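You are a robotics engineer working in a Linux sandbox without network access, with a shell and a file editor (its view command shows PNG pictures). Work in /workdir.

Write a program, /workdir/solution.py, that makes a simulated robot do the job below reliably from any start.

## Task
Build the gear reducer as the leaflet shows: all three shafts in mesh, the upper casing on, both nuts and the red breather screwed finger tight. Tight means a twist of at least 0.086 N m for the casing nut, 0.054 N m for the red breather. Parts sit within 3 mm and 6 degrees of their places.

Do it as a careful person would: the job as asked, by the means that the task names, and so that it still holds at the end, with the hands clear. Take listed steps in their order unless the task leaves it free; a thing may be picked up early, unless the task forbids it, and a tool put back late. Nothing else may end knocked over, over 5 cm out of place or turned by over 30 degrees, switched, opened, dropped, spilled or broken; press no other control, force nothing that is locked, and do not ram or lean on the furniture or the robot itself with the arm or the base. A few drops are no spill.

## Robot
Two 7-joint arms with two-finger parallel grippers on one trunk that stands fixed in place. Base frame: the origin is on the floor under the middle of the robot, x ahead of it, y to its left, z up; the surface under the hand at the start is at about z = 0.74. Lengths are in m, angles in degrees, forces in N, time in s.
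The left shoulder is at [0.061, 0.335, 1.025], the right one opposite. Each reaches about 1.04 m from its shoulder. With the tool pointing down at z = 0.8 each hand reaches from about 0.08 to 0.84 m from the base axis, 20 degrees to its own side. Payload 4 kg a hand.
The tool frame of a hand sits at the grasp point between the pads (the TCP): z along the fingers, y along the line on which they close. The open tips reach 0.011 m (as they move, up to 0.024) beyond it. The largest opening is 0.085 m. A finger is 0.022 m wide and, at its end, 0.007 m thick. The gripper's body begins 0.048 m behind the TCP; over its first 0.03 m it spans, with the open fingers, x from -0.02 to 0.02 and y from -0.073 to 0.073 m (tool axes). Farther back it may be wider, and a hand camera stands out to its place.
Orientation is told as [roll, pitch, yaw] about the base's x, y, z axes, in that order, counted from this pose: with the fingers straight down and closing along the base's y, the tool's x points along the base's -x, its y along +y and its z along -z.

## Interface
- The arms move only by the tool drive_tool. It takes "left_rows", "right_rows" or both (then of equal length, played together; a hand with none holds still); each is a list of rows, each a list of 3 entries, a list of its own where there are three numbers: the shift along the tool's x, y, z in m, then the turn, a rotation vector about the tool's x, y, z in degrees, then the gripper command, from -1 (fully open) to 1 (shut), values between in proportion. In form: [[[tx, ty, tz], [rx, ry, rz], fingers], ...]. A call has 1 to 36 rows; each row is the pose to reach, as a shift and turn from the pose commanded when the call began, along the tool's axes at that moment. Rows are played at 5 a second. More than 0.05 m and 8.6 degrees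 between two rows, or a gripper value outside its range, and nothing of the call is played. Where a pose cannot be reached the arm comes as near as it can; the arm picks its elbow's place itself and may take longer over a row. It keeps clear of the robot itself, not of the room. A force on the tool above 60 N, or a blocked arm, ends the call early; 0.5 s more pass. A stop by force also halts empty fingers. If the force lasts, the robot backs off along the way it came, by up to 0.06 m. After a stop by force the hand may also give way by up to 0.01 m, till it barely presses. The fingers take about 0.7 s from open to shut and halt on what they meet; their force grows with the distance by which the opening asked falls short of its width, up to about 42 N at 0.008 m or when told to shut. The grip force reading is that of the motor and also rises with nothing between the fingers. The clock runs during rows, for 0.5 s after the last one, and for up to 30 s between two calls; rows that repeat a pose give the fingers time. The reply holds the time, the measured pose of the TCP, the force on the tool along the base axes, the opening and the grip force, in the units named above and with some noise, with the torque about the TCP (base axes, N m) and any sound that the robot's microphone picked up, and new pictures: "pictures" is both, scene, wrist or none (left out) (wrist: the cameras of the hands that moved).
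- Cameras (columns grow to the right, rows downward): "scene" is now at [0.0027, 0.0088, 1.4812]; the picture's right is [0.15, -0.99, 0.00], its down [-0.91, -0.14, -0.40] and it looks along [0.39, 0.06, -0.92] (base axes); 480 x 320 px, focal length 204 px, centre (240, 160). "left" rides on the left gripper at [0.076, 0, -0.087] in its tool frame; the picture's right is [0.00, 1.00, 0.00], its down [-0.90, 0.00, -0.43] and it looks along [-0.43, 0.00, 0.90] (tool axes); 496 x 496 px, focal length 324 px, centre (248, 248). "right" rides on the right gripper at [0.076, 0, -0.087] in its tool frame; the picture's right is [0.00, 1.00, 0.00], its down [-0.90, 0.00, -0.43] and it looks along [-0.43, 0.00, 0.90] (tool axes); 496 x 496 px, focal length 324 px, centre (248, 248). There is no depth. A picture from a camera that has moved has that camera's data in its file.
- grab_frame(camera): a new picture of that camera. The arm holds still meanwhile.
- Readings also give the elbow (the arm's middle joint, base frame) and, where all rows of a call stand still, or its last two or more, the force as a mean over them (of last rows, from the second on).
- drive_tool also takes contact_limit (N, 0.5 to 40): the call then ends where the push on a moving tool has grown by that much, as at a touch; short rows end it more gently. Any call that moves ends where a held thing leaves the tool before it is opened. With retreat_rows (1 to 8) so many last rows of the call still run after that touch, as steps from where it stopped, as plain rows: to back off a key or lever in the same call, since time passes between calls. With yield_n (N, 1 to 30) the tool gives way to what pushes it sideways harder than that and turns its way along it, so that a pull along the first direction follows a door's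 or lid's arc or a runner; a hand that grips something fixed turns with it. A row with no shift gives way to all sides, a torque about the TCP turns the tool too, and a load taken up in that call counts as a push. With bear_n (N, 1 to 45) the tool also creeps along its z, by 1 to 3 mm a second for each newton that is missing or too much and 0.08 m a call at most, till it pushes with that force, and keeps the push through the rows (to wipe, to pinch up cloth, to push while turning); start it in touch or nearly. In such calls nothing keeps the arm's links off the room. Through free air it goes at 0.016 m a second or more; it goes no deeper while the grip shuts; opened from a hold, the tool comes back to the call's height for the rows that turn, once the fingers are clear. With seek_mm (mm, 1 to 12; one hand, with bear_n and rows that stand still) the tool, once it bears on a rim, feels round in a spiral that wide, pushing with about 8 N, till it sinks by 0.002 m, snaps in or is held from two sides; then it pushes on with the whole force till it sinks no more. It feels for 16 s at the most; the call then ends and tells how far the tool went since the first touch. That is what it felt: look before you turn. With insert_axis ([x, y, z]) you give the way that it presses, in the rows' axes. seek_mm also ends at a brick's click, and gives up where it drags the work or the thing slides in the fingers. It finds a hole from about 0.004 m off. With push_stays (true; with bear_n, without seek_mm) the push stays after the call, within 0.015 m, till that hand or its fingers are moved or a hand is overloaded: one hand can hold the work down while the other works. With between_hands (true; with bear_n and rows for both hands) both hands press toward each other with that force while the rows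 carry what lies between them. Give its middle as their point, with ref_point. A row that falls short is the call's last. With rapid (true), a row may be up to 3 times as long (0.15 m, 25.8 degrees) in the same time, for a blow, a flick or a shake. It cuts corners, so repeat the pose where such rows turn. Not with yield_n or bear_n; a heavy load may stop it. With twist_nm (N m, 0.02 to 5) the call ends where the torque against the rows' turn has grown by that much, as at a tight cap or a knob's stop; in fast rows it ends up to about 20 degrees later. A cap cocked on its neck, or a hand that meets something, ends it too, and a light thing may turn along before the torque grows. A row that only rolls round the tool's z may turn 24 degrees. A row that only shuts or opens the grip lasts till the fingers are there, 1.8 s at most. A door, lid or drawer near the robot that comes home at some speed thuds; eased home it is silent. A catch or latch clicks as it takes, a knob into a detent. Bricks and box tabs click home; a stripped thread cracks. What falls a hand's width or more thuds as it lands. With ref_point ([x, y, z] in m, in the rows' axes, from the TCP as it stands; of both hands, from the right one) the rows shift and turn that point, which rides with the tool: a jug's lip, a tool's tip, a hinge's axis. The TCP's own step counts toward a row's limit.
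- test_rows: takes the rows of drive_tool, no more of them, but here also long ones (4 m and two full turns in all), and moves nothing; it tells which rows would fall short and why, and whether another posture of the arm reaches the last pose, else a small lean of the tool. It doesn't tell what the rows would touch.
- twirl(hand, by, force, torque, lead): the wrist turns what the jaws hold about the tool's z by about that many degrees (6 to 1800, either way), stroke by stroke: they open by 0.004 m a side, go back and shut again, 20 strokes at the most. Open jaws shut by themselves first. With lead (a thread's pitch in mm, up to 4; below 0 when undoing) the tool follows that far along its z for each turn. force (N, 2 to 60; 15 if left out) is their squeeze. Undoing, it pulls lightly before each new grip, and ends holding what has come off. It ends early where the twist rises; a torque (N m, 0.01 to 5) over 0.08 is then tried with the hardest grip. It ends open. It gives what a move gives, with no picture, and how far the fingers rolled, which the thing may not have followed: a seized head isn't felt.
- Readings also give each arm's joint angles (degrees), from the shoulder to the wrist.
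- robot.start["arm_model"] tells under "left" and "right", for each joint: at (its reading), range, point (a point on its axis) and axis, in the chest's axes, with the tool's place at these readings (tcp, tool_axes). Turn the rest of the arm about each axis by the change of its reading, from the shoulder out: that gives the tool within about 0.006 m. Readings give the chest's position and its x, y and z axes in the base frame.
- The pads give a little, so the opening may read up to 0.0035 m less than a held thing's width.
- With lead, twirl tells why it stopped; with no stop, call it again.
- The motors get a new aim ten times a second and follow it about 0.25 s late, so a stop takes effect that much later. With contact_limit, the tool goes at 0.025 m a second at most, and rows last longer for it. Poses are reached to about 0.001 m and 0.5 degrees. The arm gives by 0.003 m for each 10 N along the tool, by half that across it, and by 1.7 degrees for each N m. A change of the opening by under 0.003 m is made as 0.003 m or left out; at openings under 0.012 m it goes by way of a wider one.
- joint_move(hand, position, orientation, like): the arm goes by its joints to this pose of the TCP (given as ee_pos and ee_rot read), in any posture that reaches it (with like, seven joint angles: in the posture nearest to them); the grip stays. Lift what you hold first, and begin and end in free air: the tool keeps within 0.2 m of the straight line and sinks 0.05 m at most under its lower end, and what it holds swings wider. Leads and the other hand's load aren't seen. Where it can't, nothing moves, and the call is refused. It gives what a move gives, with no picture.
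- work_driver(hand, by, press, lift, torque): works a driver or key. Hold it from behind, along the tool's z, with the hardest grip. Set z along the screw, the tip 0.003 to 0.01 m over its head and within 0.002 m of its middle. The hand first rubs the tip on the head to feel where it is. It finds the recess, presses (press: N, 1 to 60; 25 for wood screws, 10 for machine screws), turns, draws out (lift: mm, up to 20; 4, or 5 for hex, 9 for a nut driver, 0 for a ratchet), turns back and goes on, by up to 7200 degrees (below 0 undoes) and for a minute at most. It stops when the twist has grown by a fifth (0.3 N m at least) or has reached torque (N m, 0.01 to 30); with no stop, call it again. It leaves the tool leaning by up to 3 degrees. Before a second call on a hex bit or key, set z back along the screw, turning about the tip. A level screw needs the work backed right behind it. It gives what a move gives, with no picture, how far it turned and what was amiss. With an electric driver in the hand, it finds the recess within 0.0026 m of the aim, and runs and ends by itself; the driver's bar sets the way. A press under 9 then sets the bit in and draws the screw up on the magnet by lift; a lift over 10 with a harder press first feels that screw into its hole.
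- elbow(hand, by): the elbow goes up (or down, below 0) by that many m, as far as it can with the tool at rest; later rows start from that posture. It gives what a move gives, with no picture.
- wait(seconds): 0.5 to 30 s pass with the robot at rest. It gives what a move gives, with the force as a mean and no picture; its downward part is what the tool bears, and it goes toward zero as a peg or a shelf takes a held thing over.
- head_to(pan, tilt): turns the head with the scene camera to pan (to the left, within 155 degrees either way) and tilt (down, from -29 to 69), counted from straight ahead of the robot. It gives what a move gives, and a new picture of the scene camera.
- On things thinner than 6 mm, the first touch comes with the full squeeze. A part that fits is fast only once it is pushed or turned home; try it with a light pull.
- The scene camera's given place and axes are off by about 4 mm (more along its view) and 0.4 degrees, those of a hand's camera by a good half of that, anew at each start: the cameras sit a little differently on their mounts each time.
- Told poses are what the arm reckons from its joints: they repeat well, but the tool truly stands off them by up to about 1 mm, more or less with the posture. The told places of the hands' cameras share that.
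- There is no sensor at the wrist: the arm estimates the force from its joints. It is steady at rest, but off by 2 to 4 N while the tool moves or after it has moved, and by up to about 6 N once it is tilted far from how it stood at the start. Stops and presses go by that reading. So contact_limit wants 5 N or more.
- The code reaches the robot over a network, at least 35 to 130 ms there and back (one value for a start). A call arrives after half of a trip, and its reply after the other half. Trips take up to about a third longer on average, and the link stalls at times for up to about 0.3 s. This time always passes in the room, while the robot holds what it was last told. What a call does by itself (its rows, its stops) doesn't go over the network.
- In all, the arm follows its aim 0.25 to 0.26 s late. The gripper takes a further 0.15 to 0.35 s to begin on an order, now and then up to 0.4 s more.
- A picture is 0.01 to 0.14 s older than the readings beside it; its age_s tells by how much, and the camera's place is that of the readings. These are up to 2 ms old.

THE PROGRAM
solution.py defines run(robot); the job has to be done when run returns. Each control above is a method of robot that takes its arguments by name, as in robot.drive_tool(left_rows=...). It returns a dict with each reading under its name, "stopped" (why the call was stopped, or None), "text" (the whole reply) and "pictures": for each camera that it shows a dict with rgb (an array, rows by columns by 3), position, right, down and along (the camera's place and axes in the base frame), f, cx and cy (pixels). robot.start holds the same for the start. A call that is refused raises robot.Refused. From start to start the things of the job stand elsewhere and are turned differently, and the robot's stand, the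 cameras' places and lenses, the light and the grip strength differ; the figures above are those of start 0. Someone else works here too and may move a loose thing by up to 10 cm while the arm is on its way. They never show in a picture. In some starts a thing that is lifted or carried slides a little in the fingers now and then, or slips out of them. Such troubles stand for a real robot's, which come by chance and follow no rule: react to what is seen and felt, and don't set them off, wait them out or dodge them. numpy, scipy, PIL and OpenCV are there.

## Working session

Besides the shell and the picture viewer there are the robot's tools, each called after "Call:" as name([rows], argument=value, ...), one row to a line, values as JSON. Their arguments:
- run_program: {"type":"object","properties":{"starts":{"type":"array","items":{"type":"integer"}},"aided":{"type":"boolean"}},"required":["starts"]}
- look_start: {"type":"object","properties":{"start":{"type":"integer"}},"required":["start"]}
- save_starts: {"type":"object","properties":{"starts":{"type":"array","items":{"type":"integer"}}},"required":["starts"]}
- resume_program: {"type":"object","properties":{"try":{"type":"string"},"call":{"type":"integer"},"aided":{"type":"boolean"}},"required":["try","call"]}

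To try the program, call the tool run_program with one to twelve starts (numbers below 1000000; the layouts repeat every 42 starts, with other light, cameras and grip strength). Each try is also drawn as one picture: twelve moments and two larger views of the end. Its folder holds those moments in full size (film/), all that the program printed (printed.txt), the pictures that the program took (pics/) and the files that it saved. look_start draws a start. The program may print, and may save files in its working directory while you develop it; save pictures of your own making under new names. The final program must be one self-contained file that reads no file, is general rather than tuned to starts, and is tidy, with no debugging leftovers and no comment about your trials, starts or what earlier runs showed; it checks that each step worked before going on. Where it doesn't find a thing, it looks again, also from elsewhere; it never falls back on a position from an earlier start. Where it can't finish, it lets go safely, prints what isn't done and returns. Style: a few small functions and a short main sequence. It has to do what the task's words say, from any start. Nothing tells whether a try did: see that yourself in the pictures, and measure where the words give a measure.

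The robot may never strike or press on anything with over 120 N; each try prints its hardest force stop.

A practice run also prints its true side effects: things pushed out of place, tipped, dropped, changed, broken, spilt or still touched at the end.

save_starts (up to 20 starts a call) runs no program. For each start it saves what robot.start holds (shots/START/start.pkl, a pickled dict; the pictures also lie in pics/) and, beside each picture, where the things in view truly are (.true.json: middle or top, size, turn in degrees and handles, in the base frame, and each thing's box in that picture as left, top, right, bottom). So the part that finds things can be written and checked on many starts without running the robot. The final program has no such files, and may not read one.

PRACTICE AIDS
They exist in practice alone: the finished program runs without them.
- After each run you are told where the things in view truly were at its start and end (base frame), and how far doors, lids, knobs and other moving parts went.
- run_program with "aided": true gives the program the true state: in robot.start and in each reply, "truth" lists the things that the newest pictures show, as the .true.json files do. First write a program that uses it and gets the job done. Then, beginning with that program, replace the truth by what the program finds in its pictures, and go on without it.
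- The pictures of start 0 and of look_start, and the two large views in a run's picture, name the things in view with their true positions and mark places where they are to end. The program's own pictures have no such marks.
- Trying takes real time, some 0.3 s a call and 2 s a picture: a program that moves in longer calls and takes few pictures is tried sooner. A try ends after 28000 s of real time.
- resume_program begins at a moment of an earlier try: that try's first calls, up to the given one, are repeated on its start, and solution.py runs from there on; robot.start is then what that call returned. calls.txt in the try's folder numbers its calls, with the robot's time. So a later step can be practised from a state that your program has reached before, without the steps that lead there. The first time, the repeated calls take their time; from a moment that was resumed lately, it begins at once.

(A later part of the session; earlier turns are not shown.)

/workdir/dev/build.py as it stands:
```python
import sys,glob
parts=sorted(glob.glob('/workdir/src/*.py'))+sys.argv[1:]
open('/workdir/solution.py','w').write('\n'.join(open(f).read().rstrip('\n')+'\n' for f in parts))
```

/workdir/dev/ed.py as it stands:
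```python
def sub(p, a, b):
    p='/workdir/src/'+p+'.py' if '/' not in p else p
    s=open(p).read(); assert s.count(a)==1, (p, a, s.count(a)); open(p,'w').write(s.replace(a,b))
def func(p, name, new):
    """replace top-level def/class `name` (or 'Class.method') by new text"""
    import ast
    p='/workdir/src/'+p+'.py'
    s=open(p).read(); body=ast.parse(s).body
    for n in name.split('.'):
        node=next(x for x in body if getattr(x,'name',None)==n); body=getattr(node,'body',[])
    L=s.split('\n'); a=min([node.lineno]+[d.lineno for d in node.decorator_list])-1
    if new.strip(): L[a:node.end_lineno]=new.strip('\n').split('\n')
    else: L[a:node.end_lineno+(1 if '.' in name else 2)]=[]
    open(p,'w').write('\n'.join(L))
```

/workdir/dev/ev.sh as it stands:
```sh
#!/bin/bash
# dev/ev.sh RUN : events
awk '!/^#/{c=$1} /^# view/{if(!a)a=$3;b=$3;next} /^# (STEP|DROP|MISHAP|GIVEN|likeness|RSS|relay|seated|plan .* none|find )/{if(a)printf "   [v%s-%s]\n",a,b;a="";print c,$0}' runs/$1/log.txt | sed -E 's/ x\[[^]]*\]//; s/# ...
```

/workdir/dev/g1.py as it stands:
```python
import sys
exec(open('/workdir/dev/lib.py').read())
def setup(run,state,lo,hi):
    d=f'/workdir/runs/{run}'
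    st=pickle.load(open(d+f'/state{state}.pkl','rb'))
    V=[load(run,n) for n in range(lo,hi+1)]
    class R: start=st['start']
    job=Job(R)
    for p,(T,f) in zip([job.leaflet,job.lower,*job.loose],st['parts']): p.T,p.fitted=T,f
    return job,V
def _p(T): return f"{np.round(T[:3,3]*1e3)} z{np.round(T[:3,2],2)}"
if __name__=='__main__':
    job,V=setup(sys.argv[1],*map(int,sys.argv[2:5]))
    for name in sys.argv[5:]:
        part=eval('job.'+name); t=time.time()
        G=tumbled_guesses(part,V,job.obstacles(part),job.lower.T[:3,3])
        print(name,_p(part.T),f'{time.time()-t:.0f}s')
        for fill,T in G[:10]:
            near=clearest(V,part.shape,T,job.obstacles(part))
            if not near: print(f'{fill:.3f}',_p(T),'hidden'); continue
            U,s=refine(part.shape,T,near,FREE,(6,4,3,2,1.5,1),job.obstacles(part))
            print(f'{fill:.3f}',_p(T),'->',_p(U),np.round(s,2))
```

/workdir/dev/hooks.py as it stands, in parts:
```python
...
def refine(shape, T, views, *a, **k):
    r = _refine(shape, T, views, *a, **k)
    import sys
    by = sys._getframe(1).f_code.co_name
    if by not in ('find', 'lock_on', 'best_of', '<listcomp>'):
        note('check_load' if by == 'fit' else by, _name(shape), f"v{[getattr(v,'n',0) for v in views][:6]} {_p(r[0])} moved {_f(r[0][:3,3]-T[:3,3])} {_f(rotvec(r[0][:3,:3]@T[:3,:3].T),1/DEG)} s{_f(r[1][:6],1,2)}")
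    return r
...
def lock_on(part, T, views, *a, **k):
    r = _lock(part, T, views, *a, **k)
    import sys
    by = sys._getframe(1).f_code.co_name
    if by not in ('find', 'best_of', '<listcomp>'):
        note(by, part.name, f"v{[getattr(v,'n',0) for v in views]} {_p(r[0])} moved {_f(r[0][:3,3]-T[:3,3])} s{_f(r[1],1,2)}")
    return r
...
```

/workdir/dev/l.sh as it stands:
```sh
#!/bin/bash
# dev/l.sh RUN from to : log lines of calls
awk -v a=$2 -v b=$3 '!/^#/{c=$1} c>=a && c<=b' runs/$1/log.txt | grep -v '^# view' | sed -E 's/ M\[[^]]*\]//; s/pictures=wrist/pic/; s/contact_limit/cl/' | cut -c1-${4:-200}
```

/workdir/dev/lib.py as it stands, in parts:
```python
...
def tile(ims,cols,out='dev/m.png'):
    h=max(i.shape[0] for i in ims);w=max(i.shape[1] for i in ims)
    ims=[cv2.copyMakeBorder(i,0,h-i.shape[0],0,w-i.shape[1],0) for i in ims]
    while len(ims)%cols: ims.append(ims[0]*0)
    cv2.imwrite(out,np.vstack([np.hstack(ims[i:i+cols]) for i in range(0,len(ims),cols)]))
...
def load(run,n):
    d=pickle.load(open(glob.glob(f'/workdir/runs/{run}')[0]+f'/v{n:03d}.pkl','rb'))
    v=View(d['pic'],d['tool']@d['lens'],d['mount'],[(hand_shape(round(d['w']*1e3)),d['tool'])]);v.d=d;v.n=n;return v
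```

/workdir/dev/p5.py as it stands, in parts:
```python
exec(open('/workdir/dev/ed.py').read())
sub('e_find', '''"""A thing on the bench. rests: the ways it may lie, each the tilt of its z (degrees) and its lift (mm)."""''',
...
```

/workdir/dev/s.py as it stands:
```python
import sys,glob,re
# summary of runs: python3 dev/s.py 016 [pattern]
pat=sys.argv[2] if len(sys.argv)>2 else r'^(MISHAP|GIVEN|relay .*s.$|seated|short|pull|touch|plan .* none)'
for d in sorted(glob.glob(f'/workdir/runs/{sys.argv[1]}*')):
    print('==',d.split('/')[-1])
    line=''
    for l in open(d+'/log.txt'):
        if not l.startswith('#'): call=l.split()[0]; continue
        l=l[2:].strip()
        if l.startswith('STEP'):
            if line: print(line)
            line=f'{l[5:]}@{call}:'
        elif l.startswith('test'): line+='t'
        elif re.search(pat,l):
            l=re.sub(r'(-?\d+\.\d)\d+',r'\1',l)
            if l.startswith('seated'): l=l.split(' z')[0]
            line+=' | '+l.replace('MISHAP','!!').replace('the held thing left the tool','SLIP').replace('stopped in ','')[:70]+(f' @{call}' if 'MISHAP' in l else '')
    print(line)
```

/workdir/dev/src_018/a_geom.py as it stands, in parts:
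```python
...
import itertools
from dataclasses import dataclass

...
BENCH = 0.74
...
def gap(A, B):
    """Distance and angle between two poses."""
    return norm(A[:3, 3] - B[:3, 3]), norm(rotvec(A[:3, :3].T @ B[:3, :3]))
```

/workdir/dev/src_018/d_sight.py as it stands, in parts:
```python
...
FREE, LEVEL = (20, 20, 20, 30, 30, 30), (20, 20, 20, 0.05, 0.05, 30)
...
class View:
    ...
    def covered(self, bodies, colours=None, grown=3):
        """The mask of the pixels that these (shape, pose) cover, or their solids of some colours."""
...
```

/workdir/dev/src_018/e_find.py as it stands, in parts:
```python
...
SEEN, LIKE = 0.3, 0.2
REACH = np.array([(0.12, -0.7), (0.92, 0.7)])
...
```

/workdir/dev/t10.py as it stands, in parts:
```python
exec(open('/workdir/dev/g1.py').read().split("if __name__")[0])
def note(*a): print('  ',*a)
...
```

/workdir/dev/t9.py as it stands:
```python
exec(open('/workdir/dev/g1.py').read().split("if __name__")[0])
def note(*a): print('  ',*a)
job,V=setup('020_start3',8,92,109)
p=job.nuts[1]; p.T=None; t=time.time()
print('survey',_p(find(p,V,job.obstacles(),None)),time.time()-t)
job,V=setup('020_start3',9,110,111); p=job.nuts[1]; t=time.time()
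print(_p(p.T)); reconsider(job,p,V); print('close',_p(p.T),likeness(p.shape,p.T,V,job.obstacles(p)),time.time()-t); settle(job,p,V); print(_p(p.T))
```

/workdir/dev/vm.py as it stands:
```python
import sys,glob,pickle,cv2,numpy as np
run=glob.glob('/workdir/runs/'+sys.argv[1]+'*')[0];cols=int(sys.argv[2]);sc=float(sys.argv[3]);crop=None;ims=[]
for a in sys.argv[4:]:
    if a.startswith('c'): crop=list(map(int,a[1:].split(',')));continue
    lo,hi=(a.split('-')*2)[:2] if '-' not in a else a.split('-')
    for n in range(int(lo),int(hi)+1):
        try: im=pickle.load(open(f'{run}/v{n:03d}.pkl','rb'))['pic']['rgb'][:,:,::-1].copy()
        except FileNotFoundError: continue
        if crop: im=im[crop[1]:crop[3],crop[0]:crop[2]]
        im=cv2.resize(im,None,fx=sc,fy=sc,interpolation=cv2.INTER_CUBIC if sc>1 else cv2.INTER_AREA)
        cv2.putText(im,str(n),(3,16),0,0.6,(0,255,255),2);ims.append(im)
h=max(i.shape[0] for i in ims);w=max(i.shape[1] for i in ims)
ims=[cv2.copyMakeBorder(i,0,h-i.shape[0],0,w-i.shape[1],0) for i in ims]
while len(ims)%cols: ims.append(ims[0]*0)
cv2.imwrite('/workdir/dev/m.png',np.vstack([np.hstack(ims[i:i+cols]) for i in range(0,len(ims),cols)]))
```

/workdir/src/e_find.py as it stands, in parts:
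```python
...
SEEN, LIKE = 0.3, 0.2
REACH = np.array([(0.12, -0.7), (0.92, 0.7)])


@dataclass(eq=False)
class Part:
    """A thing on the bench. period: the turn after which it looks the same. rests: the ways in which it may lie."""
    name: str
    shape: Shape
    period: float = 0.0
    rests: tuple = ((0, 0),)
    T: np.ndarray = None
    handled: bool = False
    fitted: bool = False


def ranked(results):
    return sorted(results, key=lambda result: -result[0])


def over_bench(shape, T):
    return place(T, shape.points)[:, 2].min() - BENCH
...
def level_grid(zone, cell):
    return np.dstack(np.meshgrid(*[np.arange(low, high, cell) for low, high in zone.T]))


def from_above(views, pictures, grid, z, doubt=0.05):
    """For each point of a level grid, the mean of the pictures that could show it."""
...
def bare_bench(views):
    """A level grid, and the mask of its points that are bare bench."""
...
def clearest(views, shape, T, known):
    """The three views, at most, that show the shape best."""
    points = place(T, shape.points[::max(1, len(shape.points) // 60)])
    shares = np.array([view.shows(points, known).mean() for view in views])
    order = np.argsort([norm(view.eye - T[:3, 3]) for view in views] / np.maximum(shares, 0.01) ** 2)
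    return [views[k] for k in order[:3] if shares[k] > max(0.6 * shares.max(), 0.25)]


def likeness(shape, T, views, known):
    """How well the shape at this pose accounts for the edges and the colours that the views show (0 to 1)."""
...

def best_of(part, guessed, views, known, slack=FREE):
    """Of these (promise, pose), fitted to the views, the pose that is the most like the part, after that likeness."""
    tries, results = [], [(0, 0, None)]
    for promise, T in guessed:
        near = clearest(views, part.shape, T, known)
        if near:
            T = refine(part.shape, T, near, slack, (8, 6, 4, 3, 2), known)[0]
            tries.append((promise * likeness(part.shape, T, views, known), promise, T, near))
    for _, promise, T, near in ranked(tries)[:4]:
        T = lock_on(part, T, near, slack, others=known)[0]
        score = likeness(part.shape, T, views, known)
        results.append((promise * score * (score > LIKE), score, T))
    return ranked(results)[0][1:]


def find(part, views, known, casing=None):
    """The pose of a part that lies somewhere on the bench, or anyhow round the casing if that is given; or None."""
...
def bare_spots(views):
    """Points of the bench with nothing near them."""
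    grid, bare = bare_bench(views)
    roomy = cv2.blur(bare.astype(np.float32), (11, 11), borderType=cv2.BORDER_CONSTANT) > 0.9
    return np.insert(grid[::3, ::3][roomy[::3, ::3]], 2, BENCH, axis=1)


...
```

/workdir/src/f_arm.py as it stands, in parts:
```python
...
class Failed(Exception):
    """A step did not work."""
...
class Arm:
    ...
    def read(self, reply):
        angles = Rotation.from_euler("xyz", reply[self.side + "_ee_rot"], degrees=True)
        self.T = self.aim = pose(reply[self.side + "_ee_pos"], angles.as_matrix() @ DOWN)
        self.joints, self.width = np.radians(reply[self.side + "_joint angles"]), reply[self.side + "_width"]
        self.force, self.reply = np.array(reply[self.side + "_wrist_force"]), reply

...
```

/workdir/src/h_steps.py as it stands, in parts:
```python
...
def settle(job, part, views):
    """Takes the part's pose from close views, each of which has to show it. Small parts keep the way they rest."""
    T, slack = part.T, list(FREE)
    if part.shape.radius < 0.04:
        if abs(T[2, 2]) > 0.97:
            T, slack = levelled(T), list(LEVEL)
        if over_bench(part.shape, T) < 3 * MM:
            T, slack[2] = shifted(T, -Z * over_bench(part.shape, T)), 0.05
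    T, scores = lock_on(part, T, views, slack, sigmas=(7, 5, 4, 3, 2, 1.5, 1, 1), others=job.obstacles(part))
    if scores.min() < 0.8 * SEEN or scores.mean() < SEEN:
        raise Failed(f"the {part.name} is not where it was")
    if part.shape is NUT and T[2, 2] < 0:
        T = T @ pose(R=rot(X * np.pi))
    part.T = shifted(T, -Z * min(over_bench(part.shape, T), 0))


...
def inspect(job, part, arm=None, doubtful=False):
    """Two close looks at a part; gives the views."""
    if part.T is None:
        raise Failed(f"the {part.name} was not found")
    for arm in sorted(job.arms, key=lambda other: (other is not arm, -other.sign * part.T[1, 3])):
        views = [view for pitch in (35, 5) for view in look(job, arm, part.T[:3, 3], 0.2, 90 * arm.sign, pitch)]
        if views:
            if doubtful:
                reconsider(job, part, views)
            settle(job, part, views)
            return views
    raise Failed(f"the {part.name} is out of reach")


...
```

View /workdir/dev/m.png

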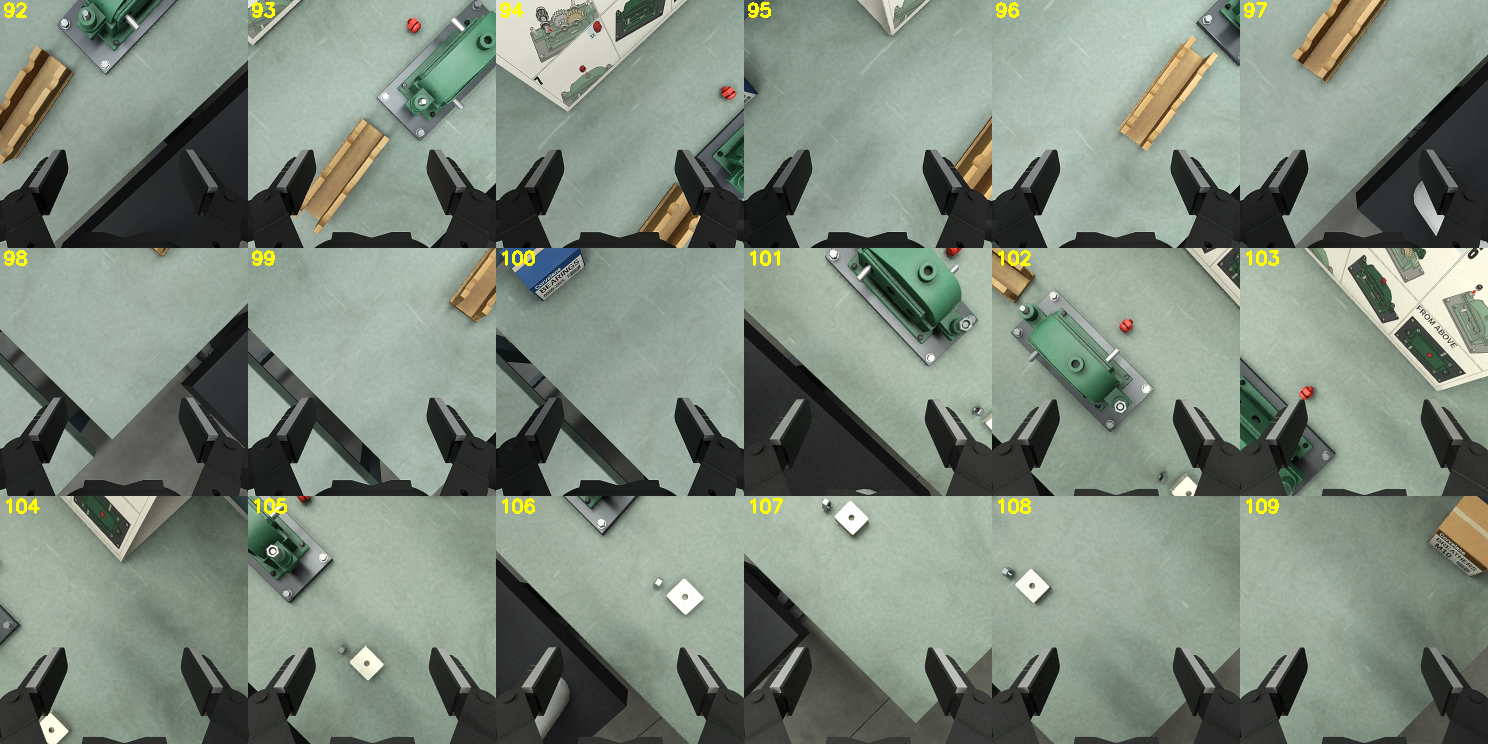

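```bash
cd /workdir && cp -r src dev/src_022 && cat > /tmp/p.py <<'E'
exec(open('/workdir/dev/ed.py').read())
sub('e_find','(0.92, 0.7)','(0.87, 0.7)')
sub('a_geom','from dataclasses import dataclass','from dataclasses import dataclass, field')
func('e_find','Part','''
@dataclass(eq=False)
class Part:
    """A thing on the bench. period: the turn after which it looks the same. rests: the ways in which it may lie."""
    name: str
    shape: Shape
    period: float = 0.0
    rests: tuple = ((0, 0),)
    T: np.ndarray = None
    handled: bool = False
    fitted: bool = False
    misses: list = field(default_factory=list)

    def trust(self, T):
        """Falls each time that a close look near this pose has not shown the part."""
        return 0.6 ** sum(gap(T, U)[0] < 0.03 for U in self.misses)
''')
func('e_find','best_of','''
def best_of(part, guessed, views, known, slack=FREE):
    """Of these (promise, pose), fitted to the views, the pose that is the most like the part, after its score."""
    tries, results = [], [(0, 0, None)]
    for promise, T in guessed:
        near = clearest(views, part.shape, T, known)
        if near:
            T = refine(part.shape, T, near, slack, (8, 6, 4, 3, 2), known)[0]
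            tries.append((promise * part.trust(T) * likeness(part.shape, T, views, known), promise, T, near))
    for _, promise, T, near in ranked(tries)[:4]:
        T = lock_on(part, T, near, slack, others=known)[0]
        score = likeness(part.shape, T, views, known)
        score *= (score > LIKE) * part.trust(T)
        results.append((promise * score, score, T))
    return ranked(results)[0][1:]
''')
sub('h_steps','''    if scores.min() < 0.8 * SEEN or scores.mean() < SEEN:
        raise''','''    if scores.min() < 0.8 * SEEN or scores.mean() < SEEN:
        part.misses.append(part.T)
        raise''')
sub('h_steps','''            return views
    raise Failed(f"the {part.name} is out of reach")''','''            return views
    part.misses.append(part.T)
    raise Failed(f"the {part.name} is out of reach")''')
E
python3 /tmp/p.py && python3 dev/t9.py && python3 dev/build.py dev/hooks.py && cat dev/reg.py
```

```text
   likeness casing nut [0.24]
survey [ 382. -330.  750.] z[-0.94 -0.25 -0.23] 4.304502248764038
[ 381. -330.  749.] z[-0.98 -0.21  0.03]
close [ 380. -327.  750.] z[ 0.23 -0.96 -0.14] 0.3825485818902399 1.0254786014556885
[ 380. -327.  749.] z[-0.23  0.96  0.16]
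import sys
exec(open('/workdir/dev/lib.py').read())
L=[]
def note(*a): L.append(a)
for run in sys.argv[1:]:
    d=f'/workdir/runs/{run}'
    st=pickle.load(open(d+'/state1.pkl','rb'))
    V=[load(run,n) for n in range(1,19)]
    for v in V: v.mount=st['arms'][v.d['side']=='right'][0]
    class R: start=st['start']
    job=Job(R); job.leaflet.T,job.lower.T=st['parts'][0][0],st['parts'][1][0]
    t=time.time(); L.clear(); take_stock(job,V); out=[]
    for p,(T,f),l in zip(job.loose,st['parts'][2:],L):
        if p.T is None: out.append(p.name+f' NONE {l[2]}'); continue
        ref=[U for q,(U,_) in zip(job.loose,st['parts'][2:]) if q.shape is p.shape and U is not None]
        if p.shape is NUT: ref=[pose(t['centre']) for v in V for t in v.d['truth'] or [] if 'nut' in t['name']]
        U=min(ref,key=lambda U:gap(U,p.T)[0])
        a=norm(swing(U[:3,2],p.T[:3,2]))/DEG
        out.append(f"{p.name.split()[0]} {gap(U,p.T)[0]*1e3:.0f}mm {min(a,180-a) if p.shape is NUT else a:.0f}d {l[2][0]}")
    print(run,f'{time.time()-t:.0f}s',' | '.join(out),flush=True)
```

Call:
run_program(starts=[3,5,43,48,50,52], aided=true)

```text
start 3: the program ran to its end; ended at 1803 s after 770 calls; force stops 0; side effects: none; picture: runs/023_start3/film.png
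truly, at the start (base frame, m): output shaft middle [0.595, 0.126, 0.762], turned -80.0 degrees; countershaft middle [0.291, 0.148, 0.772], turned 77.0 degrees; pinion shaft middle [0.408, 0.299, 0.782], turned -82.0 degrees; upper casing middle [0.282, -0.085, 0.764], turned -96.0 degrees; casing nut middle [0.485, -0.375, 0.745], turned 68.0 degrees; red breather middle [0.537, -0.07, 0.75], turned -92.0 degrees; shaft rest middle [0.433, 0.224, 0.758], turned -82.0 degrees; plug block middle [0.395, -0.38, 0.746], turned -90.0 degrees
truly, at the end (base frame, m): upper casing middle [0.43, -0.058, 0.818], turned -90.0 degrees; red breather middle [0.43, -0.072, 0.848], turned -113.0 degrees; plug block middle [0.395, -0.38, 0.746], turned -90.0 degrees
the left arm: stopped in row 9 (left hand): the held thing left the tool
the right arm: stopped in row 13 (right hand): the held thing left the tool
the casing nut is not where it was
the right arm: stopped in row 6 (right hand): the held thing left the tool
The gear reducer is built.

start 5: the program ran to its end; ended at 1274 s after 440 calls; force stops 0; side effects: none; picture: runs/023_start5/film.png
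truly, at the start (base frame, m): output shaft middle [0.368, 0.117, 0.762], turned 112.0 degrees; countershaft middle [0.391, -0.035, 0.772], turned -165.0 degrees; pinion shaft middle [0.663, 0.189, 0.782], turned -100.0 degrees; upper casing middle [0.673, -0.274, 0.764], turned 70.0 degrees; casing nut middle [0.378, -0.512, 0.745], turned 19.0 degrees; red breather middle [0.559, -0.306, 0.75], turned -135.0 degrees; plug block middle [0.495, -0.43, 0.746], turned -90.0 degrees; shaft rest middle [0.663, 0.109, 0.758], turned -100.0 degrees; leaflet middle [0.882, -0.059, 0.873], turned -84.0 degrees
truly, at the end (base frame, m): output shaft middle [0.545, -0.145, 0.794], turned -90.0 degrees; countershaft middle [0.53, -0.1, 0.794], turned -90.0 degrees; pinion shaft middle [0.516, -0.055, 0.794], turned -90.0 degrees; upper casing middle [0.531, -0.108, 0.818], turned -90.0 degrees; plug block middle [0.495, -0.43, 0.746], turned -90.0 degrees
The gear reducer is built.

start 43: the program ran to its end; ended at 1394 s after 819 calls; force stops 0; side effects: none; picture: runs/023_start43/film.png
truly, at the start (base frame, m): output shaft middle [0.737, 0.12, 0.762], turned -88.0 degrees; countershaft middle [0.746, -0.076, 0.772], turned 89.0 degrees; pinion shaft middle [0.554, 0.232, 0.782], turned -93.0 degrees; upper casing middle [0.681, -0.349, 0.764], turned -109.0 degrees; casing nut middle [0.698, -0.16, 0.745], turned 109.0 degrees; casing nut middle [0.49, -0.089, 0.745], turned -19.0 degrees; red breather middle [0.445, -0.233, 0.75], turned 71.0 degrees; shaft rest middle [0.563, 0.153, 0.758], turned -93.0 degrees; plug block middle [0.545, -0.43, 0.746], turned -90.0 degrees
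truly, at the end (base frame, m): output shaft middle [0.369, 0.051, 0.758], turned 90.0 degrees; countershaft middle [0.746, -0.076, 0.772], turned 89.0 degrees; pinion shaft middle [0.554, 0.232, 0.782], turned -93.0 degrees; upper casing middle [0.681, -0.349, 0.764], turned -109.0 degrees; red breather middle [0.445, -0.233, 0.75], turned 71.0 degrees; plug block middle [0.545, -0.43, 0.746], turned -90.0 degrees
the output shaft is not where it was
the output shaft was not found
the output shaft was not found
the output shaft was not found
the output shaft was not found
the output shaft was not found
the output shaft was not found
Not done: output shaft, countershaft, pinion shaft, upper casing, casing nut, casing nut, red breather

start 48: the program ran to its end; ended at 1423 s after 688 calls; force stops 0; side effects: none; picture: runs/023_start48/film.png
truly, at the start (base frame, m): output shaft middle [0.667, 0.137, 0.762], turned 30.0 degrees; countershaft middle [0.425, 0.14, 0.772], turned 154.0 degrees; pinion shaft middle [0.608, 0.463, 0.782], turned -56.0 degrees; upper casing middle [0.747, -0.238, 0.764], turned -131.0 degrees; casing nut middle [0.431, -0.248, 0.745], turned 65.0 degrees; casing nut middle [0.705, -0.083, 0.745], turned -139.0 degrees; red breather middle [0.638, -0.082, 0.75], turned -160.0 degrees; plug block middle [0.545, -0.23, 0.746], turned -90.0 degrees; shaft rest middle [0.663, 0.406, 0.758], turned -56.0 degrees
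truly, at the end (base frame, m): pinion shaft middle [0.566, 0.145, 0.794], turned -90.0 degrees; upper casing middle [0.58, 0.092, 0.818], turned -90.0 degrees; casing nut middle [0.534, 0.236, 0.745], turned -64.0 degrees; shaft rest middle [0.663, 0.406, 0.758], turned -56.0 degrees
the left arm: stopped in row 24 (left hand): the held thing left the tool
the left arm: stopped in row 13 (left hand): the held thing left the tool
no way was found to take the casing nut
no way was found to take the casing nut
no way was found to take the casing nut
no way was found to take the casing nut
no way was found to take the casing nut
Not done: casing nut, red breather

start 50: the program ran to its end; ended at 1385 s after 502 calls; force stops 0; side effects: none; picture: runs/023_start50/film.png
truly, at the start (base frame, m): output shaft middle [0.592, 0.15, 0.762], turned 102.0 degrees; countershaft middle [0.388, 0.115, 0.772], turned 16.0 degrees; pinion shaft middle [0.575, 0.392, 0.782], turned -95.0 degrees; upper casing middle [0.576, -0.303, 0.764], turned 87.0 degrees; casing nut middle [0.392, 0.039, 0.745], turned 160.0 degrees; casing nut middle [0.36, -0.317, 0.745], turned -119.0 degrees; red breather middle [0.777, -0.204, 0.75], turned 131.0 degrees; plug block middle [0.495, -0.33, 0.746], turned -90.0 degrees; shaft rest middle [0.582, 0.313, 0.758], turned -95.0 degrees
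truly, at the end (base frame, m): upper casing middle [0.531, -0.008, 0.818], turned -90.0 degrees; red breather middle [0.531, -0.022, 0.848], turned -139.0 degrees; plug block middle [0.495, -0.33, 0.746], turned -90.0 degrees; shaft rest middle [0.582, 0.313, 0.758], turned -95.0 degrees
the right arm: stopped in row 24 (right hand): the held thing left the tool
The gear reducer is built.

start 52: the program ran to its end; ended at 1144 s after 387 calls; force stops 0; side effects: none; picture: runs/023_start52/film.png
truly, at the start (base frame, m): output shaft middle [0.574, 0.149, 0.762], turned 46.0 degrees; countershaft middle [0.586, 0.253, 0.772], turned 162.0 degrees; pinion shaft middle [0.442, 0.42, 0.782], turned -103.0 degrees; upper casing middle [0.438, -0.161, 0.764], turned -179.0 degrees; casing nut middle [0.575, 0.081, 0.745], turned 66.0 degrees; casing nut middle [0.39, -0.268, 0.745], turned -32.0 degrees; red breather middle [0.351, -0.372, 0.75], turned 148.0 degrees; shaft rest middle [0.438, 0.34, 0.758], turned -103.0 degrees; plug block middle [0.445, -0.28, 0.746], turned -90.0 degrees; leaflet middle [0.761, 0.048, 0.873], turned -91.0 degrees
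truly, at the end (base frame, m): pinion shaft middle [0.466, 0.095, 0.794], turned -90.0 degrees; upper casing middle [0.48, 0.042, 0.818], turned -90.0 degrees; casing nut middle [0.48, 0.142, 0.821], turned -127.0 degrees; shaft rest middle [0.438, 0.341, 0.758], turned -103.0 degrees; plug block middle [0.445, -0.28, 0.746], turned -90.0 degrees
The gear reducer is built.
```

```bash
cd /workdir && python3 dev/s.py 023; dev/ev.sh 023_start43 | head -30; dev/l.sh 023_start43 0 140 | grep -v ' D ' | tail -30
```

```text
== 023_start3
1 lower casing@0:
2 output shaft@95: | !! the left arm: row 9 (left hand): SLIP @112
3 output shaft@112: | short 0.2 | seated [-0.2, -0.5, 0.0]
4 countershaft@205: | !! the right arm: row 13 (right hand): SLIP @223
5 countershaft@223: | plan countershaft none | relay countershaft [7.4s] | short 0.2 | seated [0.5, -0.4, -0.4] | seated [0.0, 0.1, -0.3]
6 pinion shaft@335: | short -0.0 | seated [0.5, -0.3, -0.4] | seated [0.1, 0.1, -0.7] | seated [-0.2, 0.9, 0.8]
7 upper casing@364: | short -0.1 | seated [-0.0, 0.3, -0.4]
8 casing nut@394: | !! the casing nut is not where it was @404
9 casing nut@404: | touch -0.5 | pull 6.0 | seated [0.1, -0.4, -0.1]
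10 casing nut@509: | plan casing nut none | relay casing nut [6.5s] | touch -1.4 | pull 6.0 | seated [-0.1, 0.5, 0.2]
11 red breather@586: | plan red breather none | !! the right arm: row 6 (right hand): SLIP @610
12 red breather@610: | plan red breather none | relay red breather [7.6s] | short 0.0 | touch 0.1 | pull 6.0 | seated [0.4, 0.0, 1.1]
== 023_start43
1 lower casing@0:
2 output shaft@96: | plan output shaft none | relay output shaft [5.1s] | !! the output shaft is not where it was @124
3 output shaft@124: | !! the output shaft was not found @242
4 output shaft@242: | !! the output shaft was not found @356
5 output shaft@356: | !! the output shaft was not found @470
6 output shaft@470: | !! the output shaft was not found @588
7 output shaft@588: | !! the output shaft was not found @702
8 output shaft@702: | !! the output shaft was not found @816
== 023_start48
1 lower casing@0:
2 output shaft@96: | short 0.5 | seated [-0.4, -0.7, 0.8]
3 countershaft@124: | short -0.1 | seated [-0.1, -0.4, 0.3] | seated [-0.5, 0.3, 1.1]
4 pinion shaft@153: | short -0.4 | seated [0.7, -0.2, 0.2] | seated [0.0, 0.2, 0.9] | seated [-0.0, 0.4, 0.4]
5 upper casing@181: | short -0.2 | seated [0.3, 0.5, 0.0]
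6 casing nut@213: | touch -1.5 | pull 5.9 | seated [0.1, 0.2, 0.1]
7 casing nut@259: | !! the left arm: row 24 (left hand): SLIP @277
8 casing nut@277: | !! the left arm: row 13 (left hand): SLIP @356
9 casing nut@356: | plan casing nut none | !! no way was found to take the casing nut @425
10 casing nut@425: | plan casing nut none | !! no way was found to take the casing nut @490
11 casing nut@490: | plan casing nut none | !! no way was found to take the casing nut @555
12 casing nut@555: | plan casing nut none | !! no way was found to take the casing nut @620
13 casing nut@620: | plan casing nut none | !! no way was found to take the casing nut @685
== 023_start5
1 lower casing@0:
2 output shaft@96: | short 0.5 | seated [0.1, 0.8, 0.2]
3 countershaft@125: | short 0.0 | seated [-0.2, 0.8, -0.1] | seated [0.0, -0.6, -0.4]
4 pinion shaft@156: | short -0.2 | seated [-0.1, 0.5, -0.4] | seated [-0.4, -0.9, -0.3] | seated [-0.2, -0.1, -0.6]
5 upper casing@188: | short 0.0 | seated [0.2, 0.3, -0.3]
6 casing nut@220: | plan casing nut none | relay casing nut [5.6s] | touch -0.7 | pull 6.0 | seated [0.1, -0.9, 0.1]
7 casing nut@289: | touch 0.2 | pull 6.0 | seated [0.4, -0.8, -0.6]
8 red breather@339: | plan red breather none | relay red breather [7.3s] | short 0.7 | touch 0.0 | pull 6.0 | seated [0.1, -0.4, 1.4]
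== 023_start50
1 lower casing@0:
2 output shaft@95: | short 0.0 | seated [0.1, -0.6, -0.6]
3 countershaft@126: | short 0.1 | seated [-0.0, 0.2, -0.7] | seated [-0.0, 0.1, 0.3]
4 pinion shaft@158: | short 0.0 | seated [0.4, 0.1, -0.7] | seated [0.1, 0.1, 0.3] | seated [0.0, 0.6, 0.7]
5 upper casing@189: | short 0.1 | seated [0.6, 0.4, 0.4]
6 casing nut@221: | touch -0.8 | pull 6.0 | seated [-0.1, -0.5, -0.4]
7 casing nut@267: | touch -1.2 | pull 6.0 | seated [-0.6, -1.1, 0.2]
8 red breather@315: | plan red breather none | relay red breather [7.8s] | !! the right arm: row 24 (right hand): SLIP @365
9 red breather@365: | short -0.1 | touch -2.1 | pull 6.0 | seated [0.1, -0.3, 0.2]
== 023_start52
1 lower casing@0:
2 output shaft@96: | short 0.7 | seated [-0.2, -0.1, 0.0]
3 countershaft@124: | short -0.1 | seated [0.0, -0.4, -0.2] | seated [-0.3, 0.3, -0.3]
4 pinion shaft@153: | short -0.1 | seated [0.2, 0.3, -0.2] | seated [-0.0, -0.4, -0.2] | seated [0.1, -0.1, -0.0]
5 upper casing@184: | short -0.3 | seated [0.2, -0.4, 0.0]
6 casing nut@215: | touch -1.1 | pull 5.9 | seated [-0.4, 0.6, -0.7]
7 casing nut@264: | touch -1.5 | pull 6.0 | seated [-0.7, 0.5, 0.3]
8 red breather@311: | short 0.8 | touch -0.9 | pull 5.9 | seated [0.2, -0.2, 1.2]
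96 STEP 2 output shaft
   [v31-32]
102 plan output shaft none
   [v33-34]
118 relay output shaft [5.1s]
   [v35-36]
124 MISHAP the output shaft is not where it was
124 STEP 3 output shaft
   [v37-54]
182 likeness output shaft [0.0, 0.0]
182 find output shaft None [16.0s]
   [v55-72]
242 likeness output shaft [0.0, 0.0]
242 find output shaft None [19.7s]
242 MISHAP the output shaft was not found
242 STEP 4 output shaft
   [v73-90]
300 likeness output shaft [0.0, 0.0]
300 find output shaft None [16.4s]
   [v91-108]
356 likeness output shaft [0.0, 0.0]
356 find output shaft None [19.4s]
356 MISHAP the output shaft was not found
356 STEP 5 output shaft
   [v109-126]
414 likeness output shaft [0.0, 0.0]
414 find output shaft None [16.1s]
414 likeness countershaft [0.0]
414 find countershaft None [6.9s]
   [v127-144]
# find shaft rest [563.1, 152.9, 739.8] z[0.0, 0.0, 1.0] x[0.053, 0.999, -0.0] [1.5s]
# likeness plug block [0.69]
# find plug block [544.9, -430.2, 752.6] z[-0.0, -0.0, 1.0] x[-0.001, -1.0, -0.0] [2.2s]
# likeness output shaft [0.4]
# find output shaft [723.5, 119.2, 768.7] z[-0.907, -0.043, 0.419] x[-0.41, -0.145, -0.901] [6.5s]
# likeness pinion shaft [0.41]
# find pinion shaft [567.6, 230.8, 781.7] z[0.999, -0.049, 0.002] x[0.001, -0.004, -1.0] [4.8s]
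# likeness countershaft [0.42]
# find countershaft [746.0, -75.2, 773.5] z[-1.0, 0.014, -0.001] x[-0.001, -0.119, -0.993] [8.0s]
# likeness red breather [0.42]
# find red breather [439.0, -231.0, 750.3] z[0.947, -0.32, 0.035] x[0.041, 0.013, -0.999] [7.5s]
# likeness casing nut [0.63]
# find casing nut [489.5, -89.1, 745.1] z[0.04, 0.011, 0.999] x[0.981, 0.19, -0.041] [4.2s]
# likeness casing nut [0.52]
# find casing nut [698.1, -160.7, 745.2] z[-0.046, 0.092, 0.995] x[0.965, 0.263, 0.02] [3.8s]
# DONE 1 call 96 cpu 55
# STEP 2 output shaft
# settle output shaft v[31, 32] [723.7, 119.4, 768.2] z[-0.909, -0.036, 0.415] x[-0.406, -0.145, -0.902] moved [0.2, 0.2, -0.5] s[0.48, 0.49]
# plan output shaft none
# plan output shaft left grip [715.5, 119.0, 777.2] z[0.0, 0.0, -1.0] x[0.999, 0.04, 0.0] to [398.1, 50.0, 777.6] z[0.008, 0.0, -1.0] x[-1.0, -0.0, -0.008]
# reach_for OUTPUT v[33] [723.2, 119.2, 769.0] z[-0.905, -0.035, 0.425] x[-0.416, -0.145, -0.898] moved [-0.5, -0.2, 0.6] [-0.0, 0.6, -0.1] s[0.54]
# check_load OUTPUT v[34] [723.2, 118.5, 783.1] z[-0.908, -0.037, 0.417] x[-0.408, -0.145, -0.901] moved [0.3, -0.4, 0.0] [0.1, -0.5, 0.1] s[0.53]
# carry  [2.5s]
# relay output shaft [5.1s]
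# settle output shaft v[35, 36] [386.3, 51.8, 759.3] z[0.952, -0.005, 0.307] x[0.298, 0.247, -0.922] moved [-3.7, 1.5, -9.6] s[0.17, 0.16]
# MISHAP the output shaft is not where it was
# ENDED 2 call 124 cpu 9
# STEP 3 output shaft
125 221.0 l wait seconds=0.5 p[390.6 47.7 862.5] r[0.2 5.1 90.0] F[0.4 0.6 -0.5] w85.3 g0.0 q[21.0 31.0 -24.0 107.0 12.0 42.0 40.0]   
127 226.9 r wait seconds=0.5 p[350.1 -619.8 980.0] r[0.0 0.0 -90.1] F[-1.6 -0.7 0.6] w85.3 g0.1 q[-51.0 18.0 -7.0 98.0 2.0 64.0 133.0]   
```

```bash
cd /workdir && dev/l.sh 023_start43 100 124 170; python3 dev/vm.py 023_start43 3 1 31-36
```

```text
101 175.8 l D 7 p[723.4 116.1 862.1] r[0.0 5.2 89.9] F[-1.2 0.1 0.4] w85.3 g0.1 q[11.0 65.0 -18.0 33.0 11.0 82.0 70.0]   
102 176.6 l D 1 pic p[723.5 116.4 862.3] r[0.0 5.3 89.9] F[-1.3 0.1 0.2] w85.3 g0.0 q[11.0 65.0 -18.0 33.0 11.0 82.0 70.0]   
# settle output shaft v[31, 32] [723.7, 119.4, 768.2] z[-0.909, -0.036, 0.415] x[-0.406, -0.145, -0.902] moved [0.2, 0.2, -0.5] s[0.48, 0.49]
# plan output shaft none
# plan output shaft left grip [715.5, 119.0, 777.2] z[0.0, 0.0, -1.0] x[0.999, 0.04, 0.0] to [398.1, 50.0, 777.6] z[0.008, 0.0, -1.0] x[-1.0, -0.0, -0.008]
104 183.2 l D 16 p[715.6 119.5 821.5] r[0.2 0.0 -177.8] F[0.1 -1.3 0.6] w85.3 g0.1 q[18.0 65.0 0.0 38.0 -0.0 77.0 -20.0]   
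105 183.9 l D 1 pic p[715.6 119.4 821.6] r[0.2 0.0 -177.9] F[0.3 -1.3 0.6] w85.3 g0.0 q[18.0 65.0 0.0 38.0 -0.0 77.0 -20.0]   
# reach_for OUTPUT v[33] [723.2, 119.2, 769.0] z[-0.905, -0.035, 0.425] x[-0.416, -0.145, -0.898] moved [-0.5, -0.2, 0.6] [-0.0, 0.6, -0.1] s[0.54]
106 185.5 l D 3 p[715.6 119.5 821.6] r[0.2 0.0 -177.9] F[0.1 -1.3 0.7] w75.2 g0.1 q[18.0 65.0 0.0 38.0 -0.0 77.0 -20.0]   
107 186.5 l D 2 p[715.1 118.5 797.5] r[0.2 -0.5 -177.9] F[-0.2 0.4 0.0] w75.2 g0.0 q[18.0 67.0 -0.0 38.0 -0.0 75.0 -20.0]   
108 188.5 l D 7 cl=10 p[714.6 118.8 777.6] r[0.2 -0.6 -177.9] F[-0.3 -0.9 -0.1] w75.2 g0.0 q[18.0 68.0 0.0 39.0 -0.0 73.0 -20.0]   
109 190.2 l D 3 p[715.2 118.2 778.3] r[-0.1 -0.5 -177.4] F[-1.2 1.0 -2.0] w64.0 g38.3 q[18.0 68.0 0.0 39.0 -0.0 73.0 -20.0]   
110 191.6 l D 4 p[715.0 118.0 792.7] r[-0.1 -0.5 -177.4] F[-1.6 -1.4 -5.9] w64.0 g38.6 q[18.0 67.0 0.0 38.0 -0.0 75.0 -20.0]   
111 192.4 l D 1 pic p[714.9 118.0 792.4] r[-0.1 -0.5 -177.4] F[-1.6 -1.5 -5.9] w64.0 g39.2 q[18.0 67.0 0.0 38.0 -0.0 75.0 -20.0]   
# check_load OUTPUT v[34] [723.2, 118.5, 783.1] z[-0.908, -0.037, 0.417] x[-0.408, -0.145, -0.901] moved [0.3, -0.4, 0.0] [0.1, -0.5, 0.1] s[0.53]
113 200.2 l D 23 p[439.6 58.0 791.2] r[-0.1 -0.5 24.0] F[0.3 -0.3 -5.7] w64.0 g38.7 q[14.0 46.0 -35.0 101.0 37.0 45.0 89.0]   
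114 201.8 l D 5 p[398.8 49.6 793.3] r[-0.2 -0.8 0.4] F[-0.1 -1.1 -5.1] w64.0 g38.9 q[13.0 45.0 -41.0 107.0 42.0 44.0 102.0]   
# carry  [2.5s]
115 204.5 l D 10 cl=7 p[398.2 49.6 778.2] r[-0.2 -0.8 0.5] F[-1.4 -0.3 -3.1] w64.0 g38.8 q[14.0 46.0 -39.0 107.0 44.0 42.0 101.0] STOP stopped in row 10 (left hand): the 
116 205.8 l D 3 cl=7 p[398.3 50.4 778.2] r[0.4 -0.8 0.4] F[-1.4 -0.1 -2.5] w64.0 g38.2 q[15.0 47.0 -39.0 107.0 44.0 43.0 100.0] STOP stopped in row 3 (left hand): the for
117 207.4 l D 3 p[398.3 50.3 778.1] r[0.4 -0.8 0.4] F[-1.2 -0.8 -0.6] w75.2 g0.1 q[15.0 47.0 -39.0 107.0 44.0 43.0 100.0]   
118 208.8 l D 4 p[397.5 50.2 823.6] r[0.3 -0.8 0.5] F[-0.6 0.2 -2.7] w75.2 g0.2 q[12.0 42.0 -43.0 105.0 40.0 48.0 104.0]   
# relay output shaft [5.1s]
120 213.3 l D 19 p[390.6 95.6 851.2] r[-0.4 35.2 89.5] F[-1.8 -1.0 -0.5] w85.3 g0.1 q[-28.0 44.0 -55.0 125.0 1.0 16.0 75.0]   
121 214.1 l D 1 pic p[390.6 95.6 851.2] r[-0.4 35.2 89.4] F[-1.9 -1.0 -0.3] w85.3 g0.1 q[-28.0 44.0 -55.0 125.0 1.0 16.0 75.0]   
123 216.3 l D 7 p[390.7 47.7 862.5] r[0.2 5.1 90.0] F[0.4 0.7 -0.9] w85.3 g0.0 q[21.0 31.0 -24.0 107.0 12.0 42.0 40.0]   
124 217.1 l D 1 pic p[390.6 47.7 862.5] r[0.2 5.1 90.0] F[0.5 0.6 -0.6] w85.3 g0.1 q[21.0 31.0 -24.0 107.0 12.0 42.0 40.0]   
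# settle output shaft v[35, 36] [386.3, 51.8, 759.3] z[0.952, -0.005, 0.307] x[0.298, 0.247, -0.922] moved [-3.7, 1.5, -9.6] s[0.17, 0.16]
# MISHAP the output shaft is not where it was
# ENDED 2 call 124 cpu 9
# STEP 3 output shaft
```

View /workdir/dev/m.png

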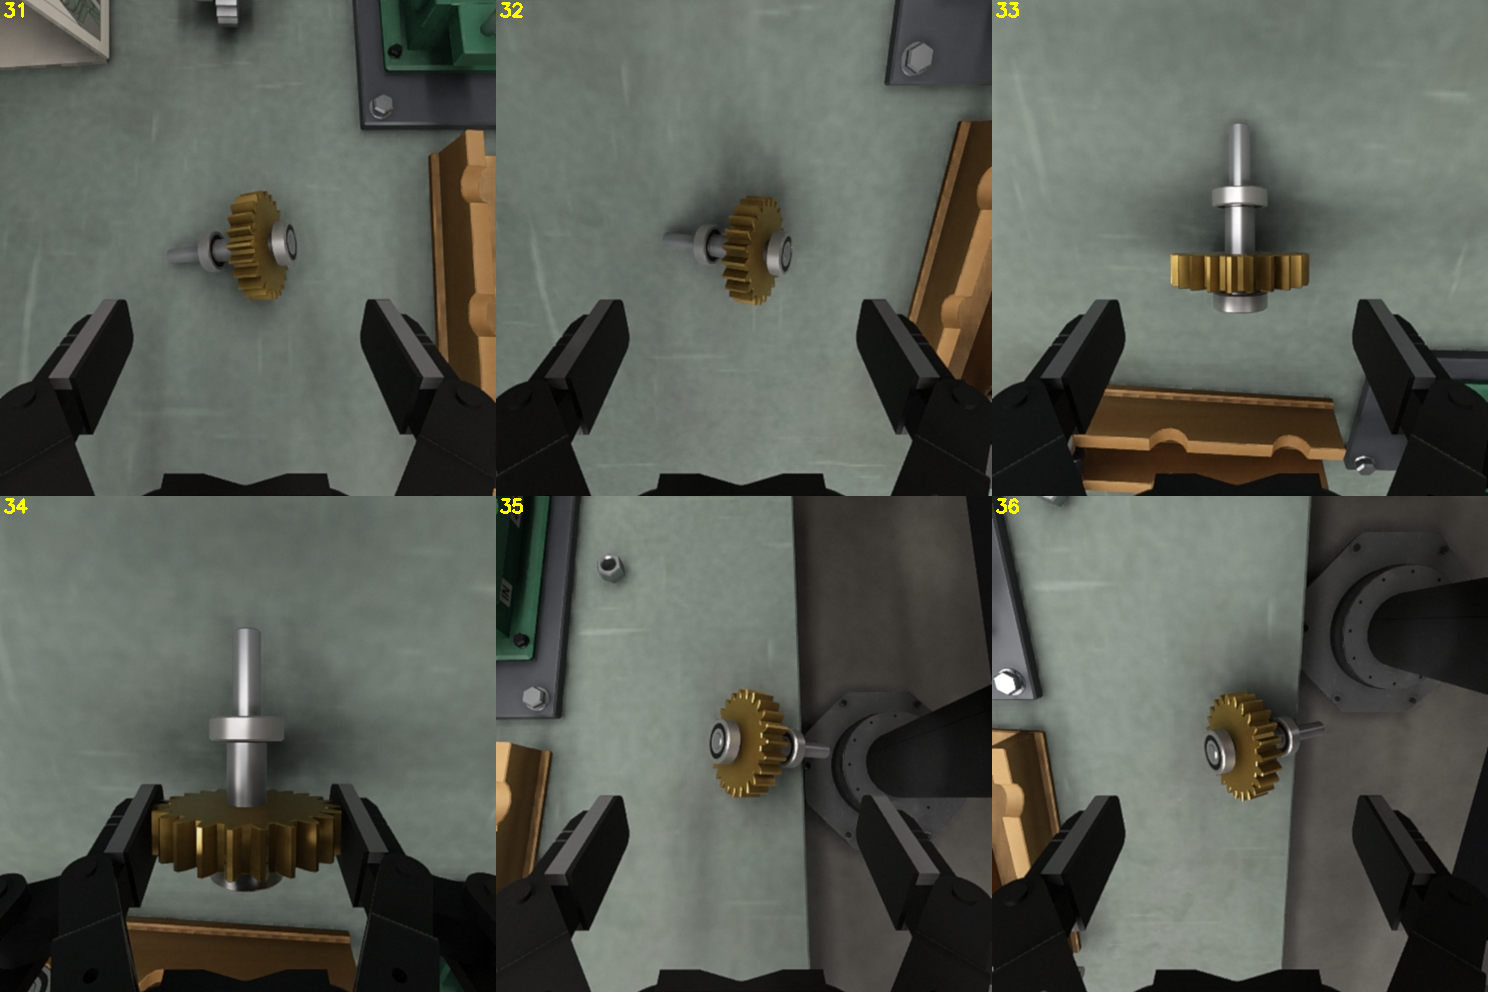

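```bash
cd /workdir && cat > dev/t11.py <<'E'
exec(open('/workdir/dev/g1.py').read().split("if __name__")[0])
def note(*a): pass
ims=[]
for d in sys.argv[1:]:
    job,V=setup(d,1,1,18)
    st=pickle.load(open(f'runs/{d}/state1.pkl','rb'))
    for v in V: v.mount=st['arms'][v.d['side']=='right'][0]
    g,b=bare_bench(V)
    g2=level_grid(REACH,0.005)
    rgb=np.dstack([from_above(V,[np.dstack([v.rgb[...,c]*~v.covered(v.blockers,grown=6),255*~v.covered(v.blockers,grown=6)]).astype(np.uint8) for v in V],g2,BENCH) for c in (2,1,0)])
    im=(rgb*255).clip(0,255).astype(np.uint8)
    B=cv2.resize(b.astype(np.uint8),im.shape[1::-1],interpolation=0)
    im[(B>0)&(cv2.erode(B,np.ones((3,3)))==0)]=(255,0,255)
    for s in bare_spots(V): cv2.circle(im,tuple(((s[:2]-REACH[0])/0.005).astype(int)),1,(0,0,255),-1)
    cv2.putText(im,d[4:],(2,12),0,0.4,(0,255,255))
    ims.append(cv2.resize(im,None,fx=1.5,fy=1.5))
tile(ims,7)
E
python3 dev/t11.py 023_start{3,5,43,48,50,52} 020_start{19,46,49,6} 018_start{42,44,47,51}
```

```text
(no output)
```

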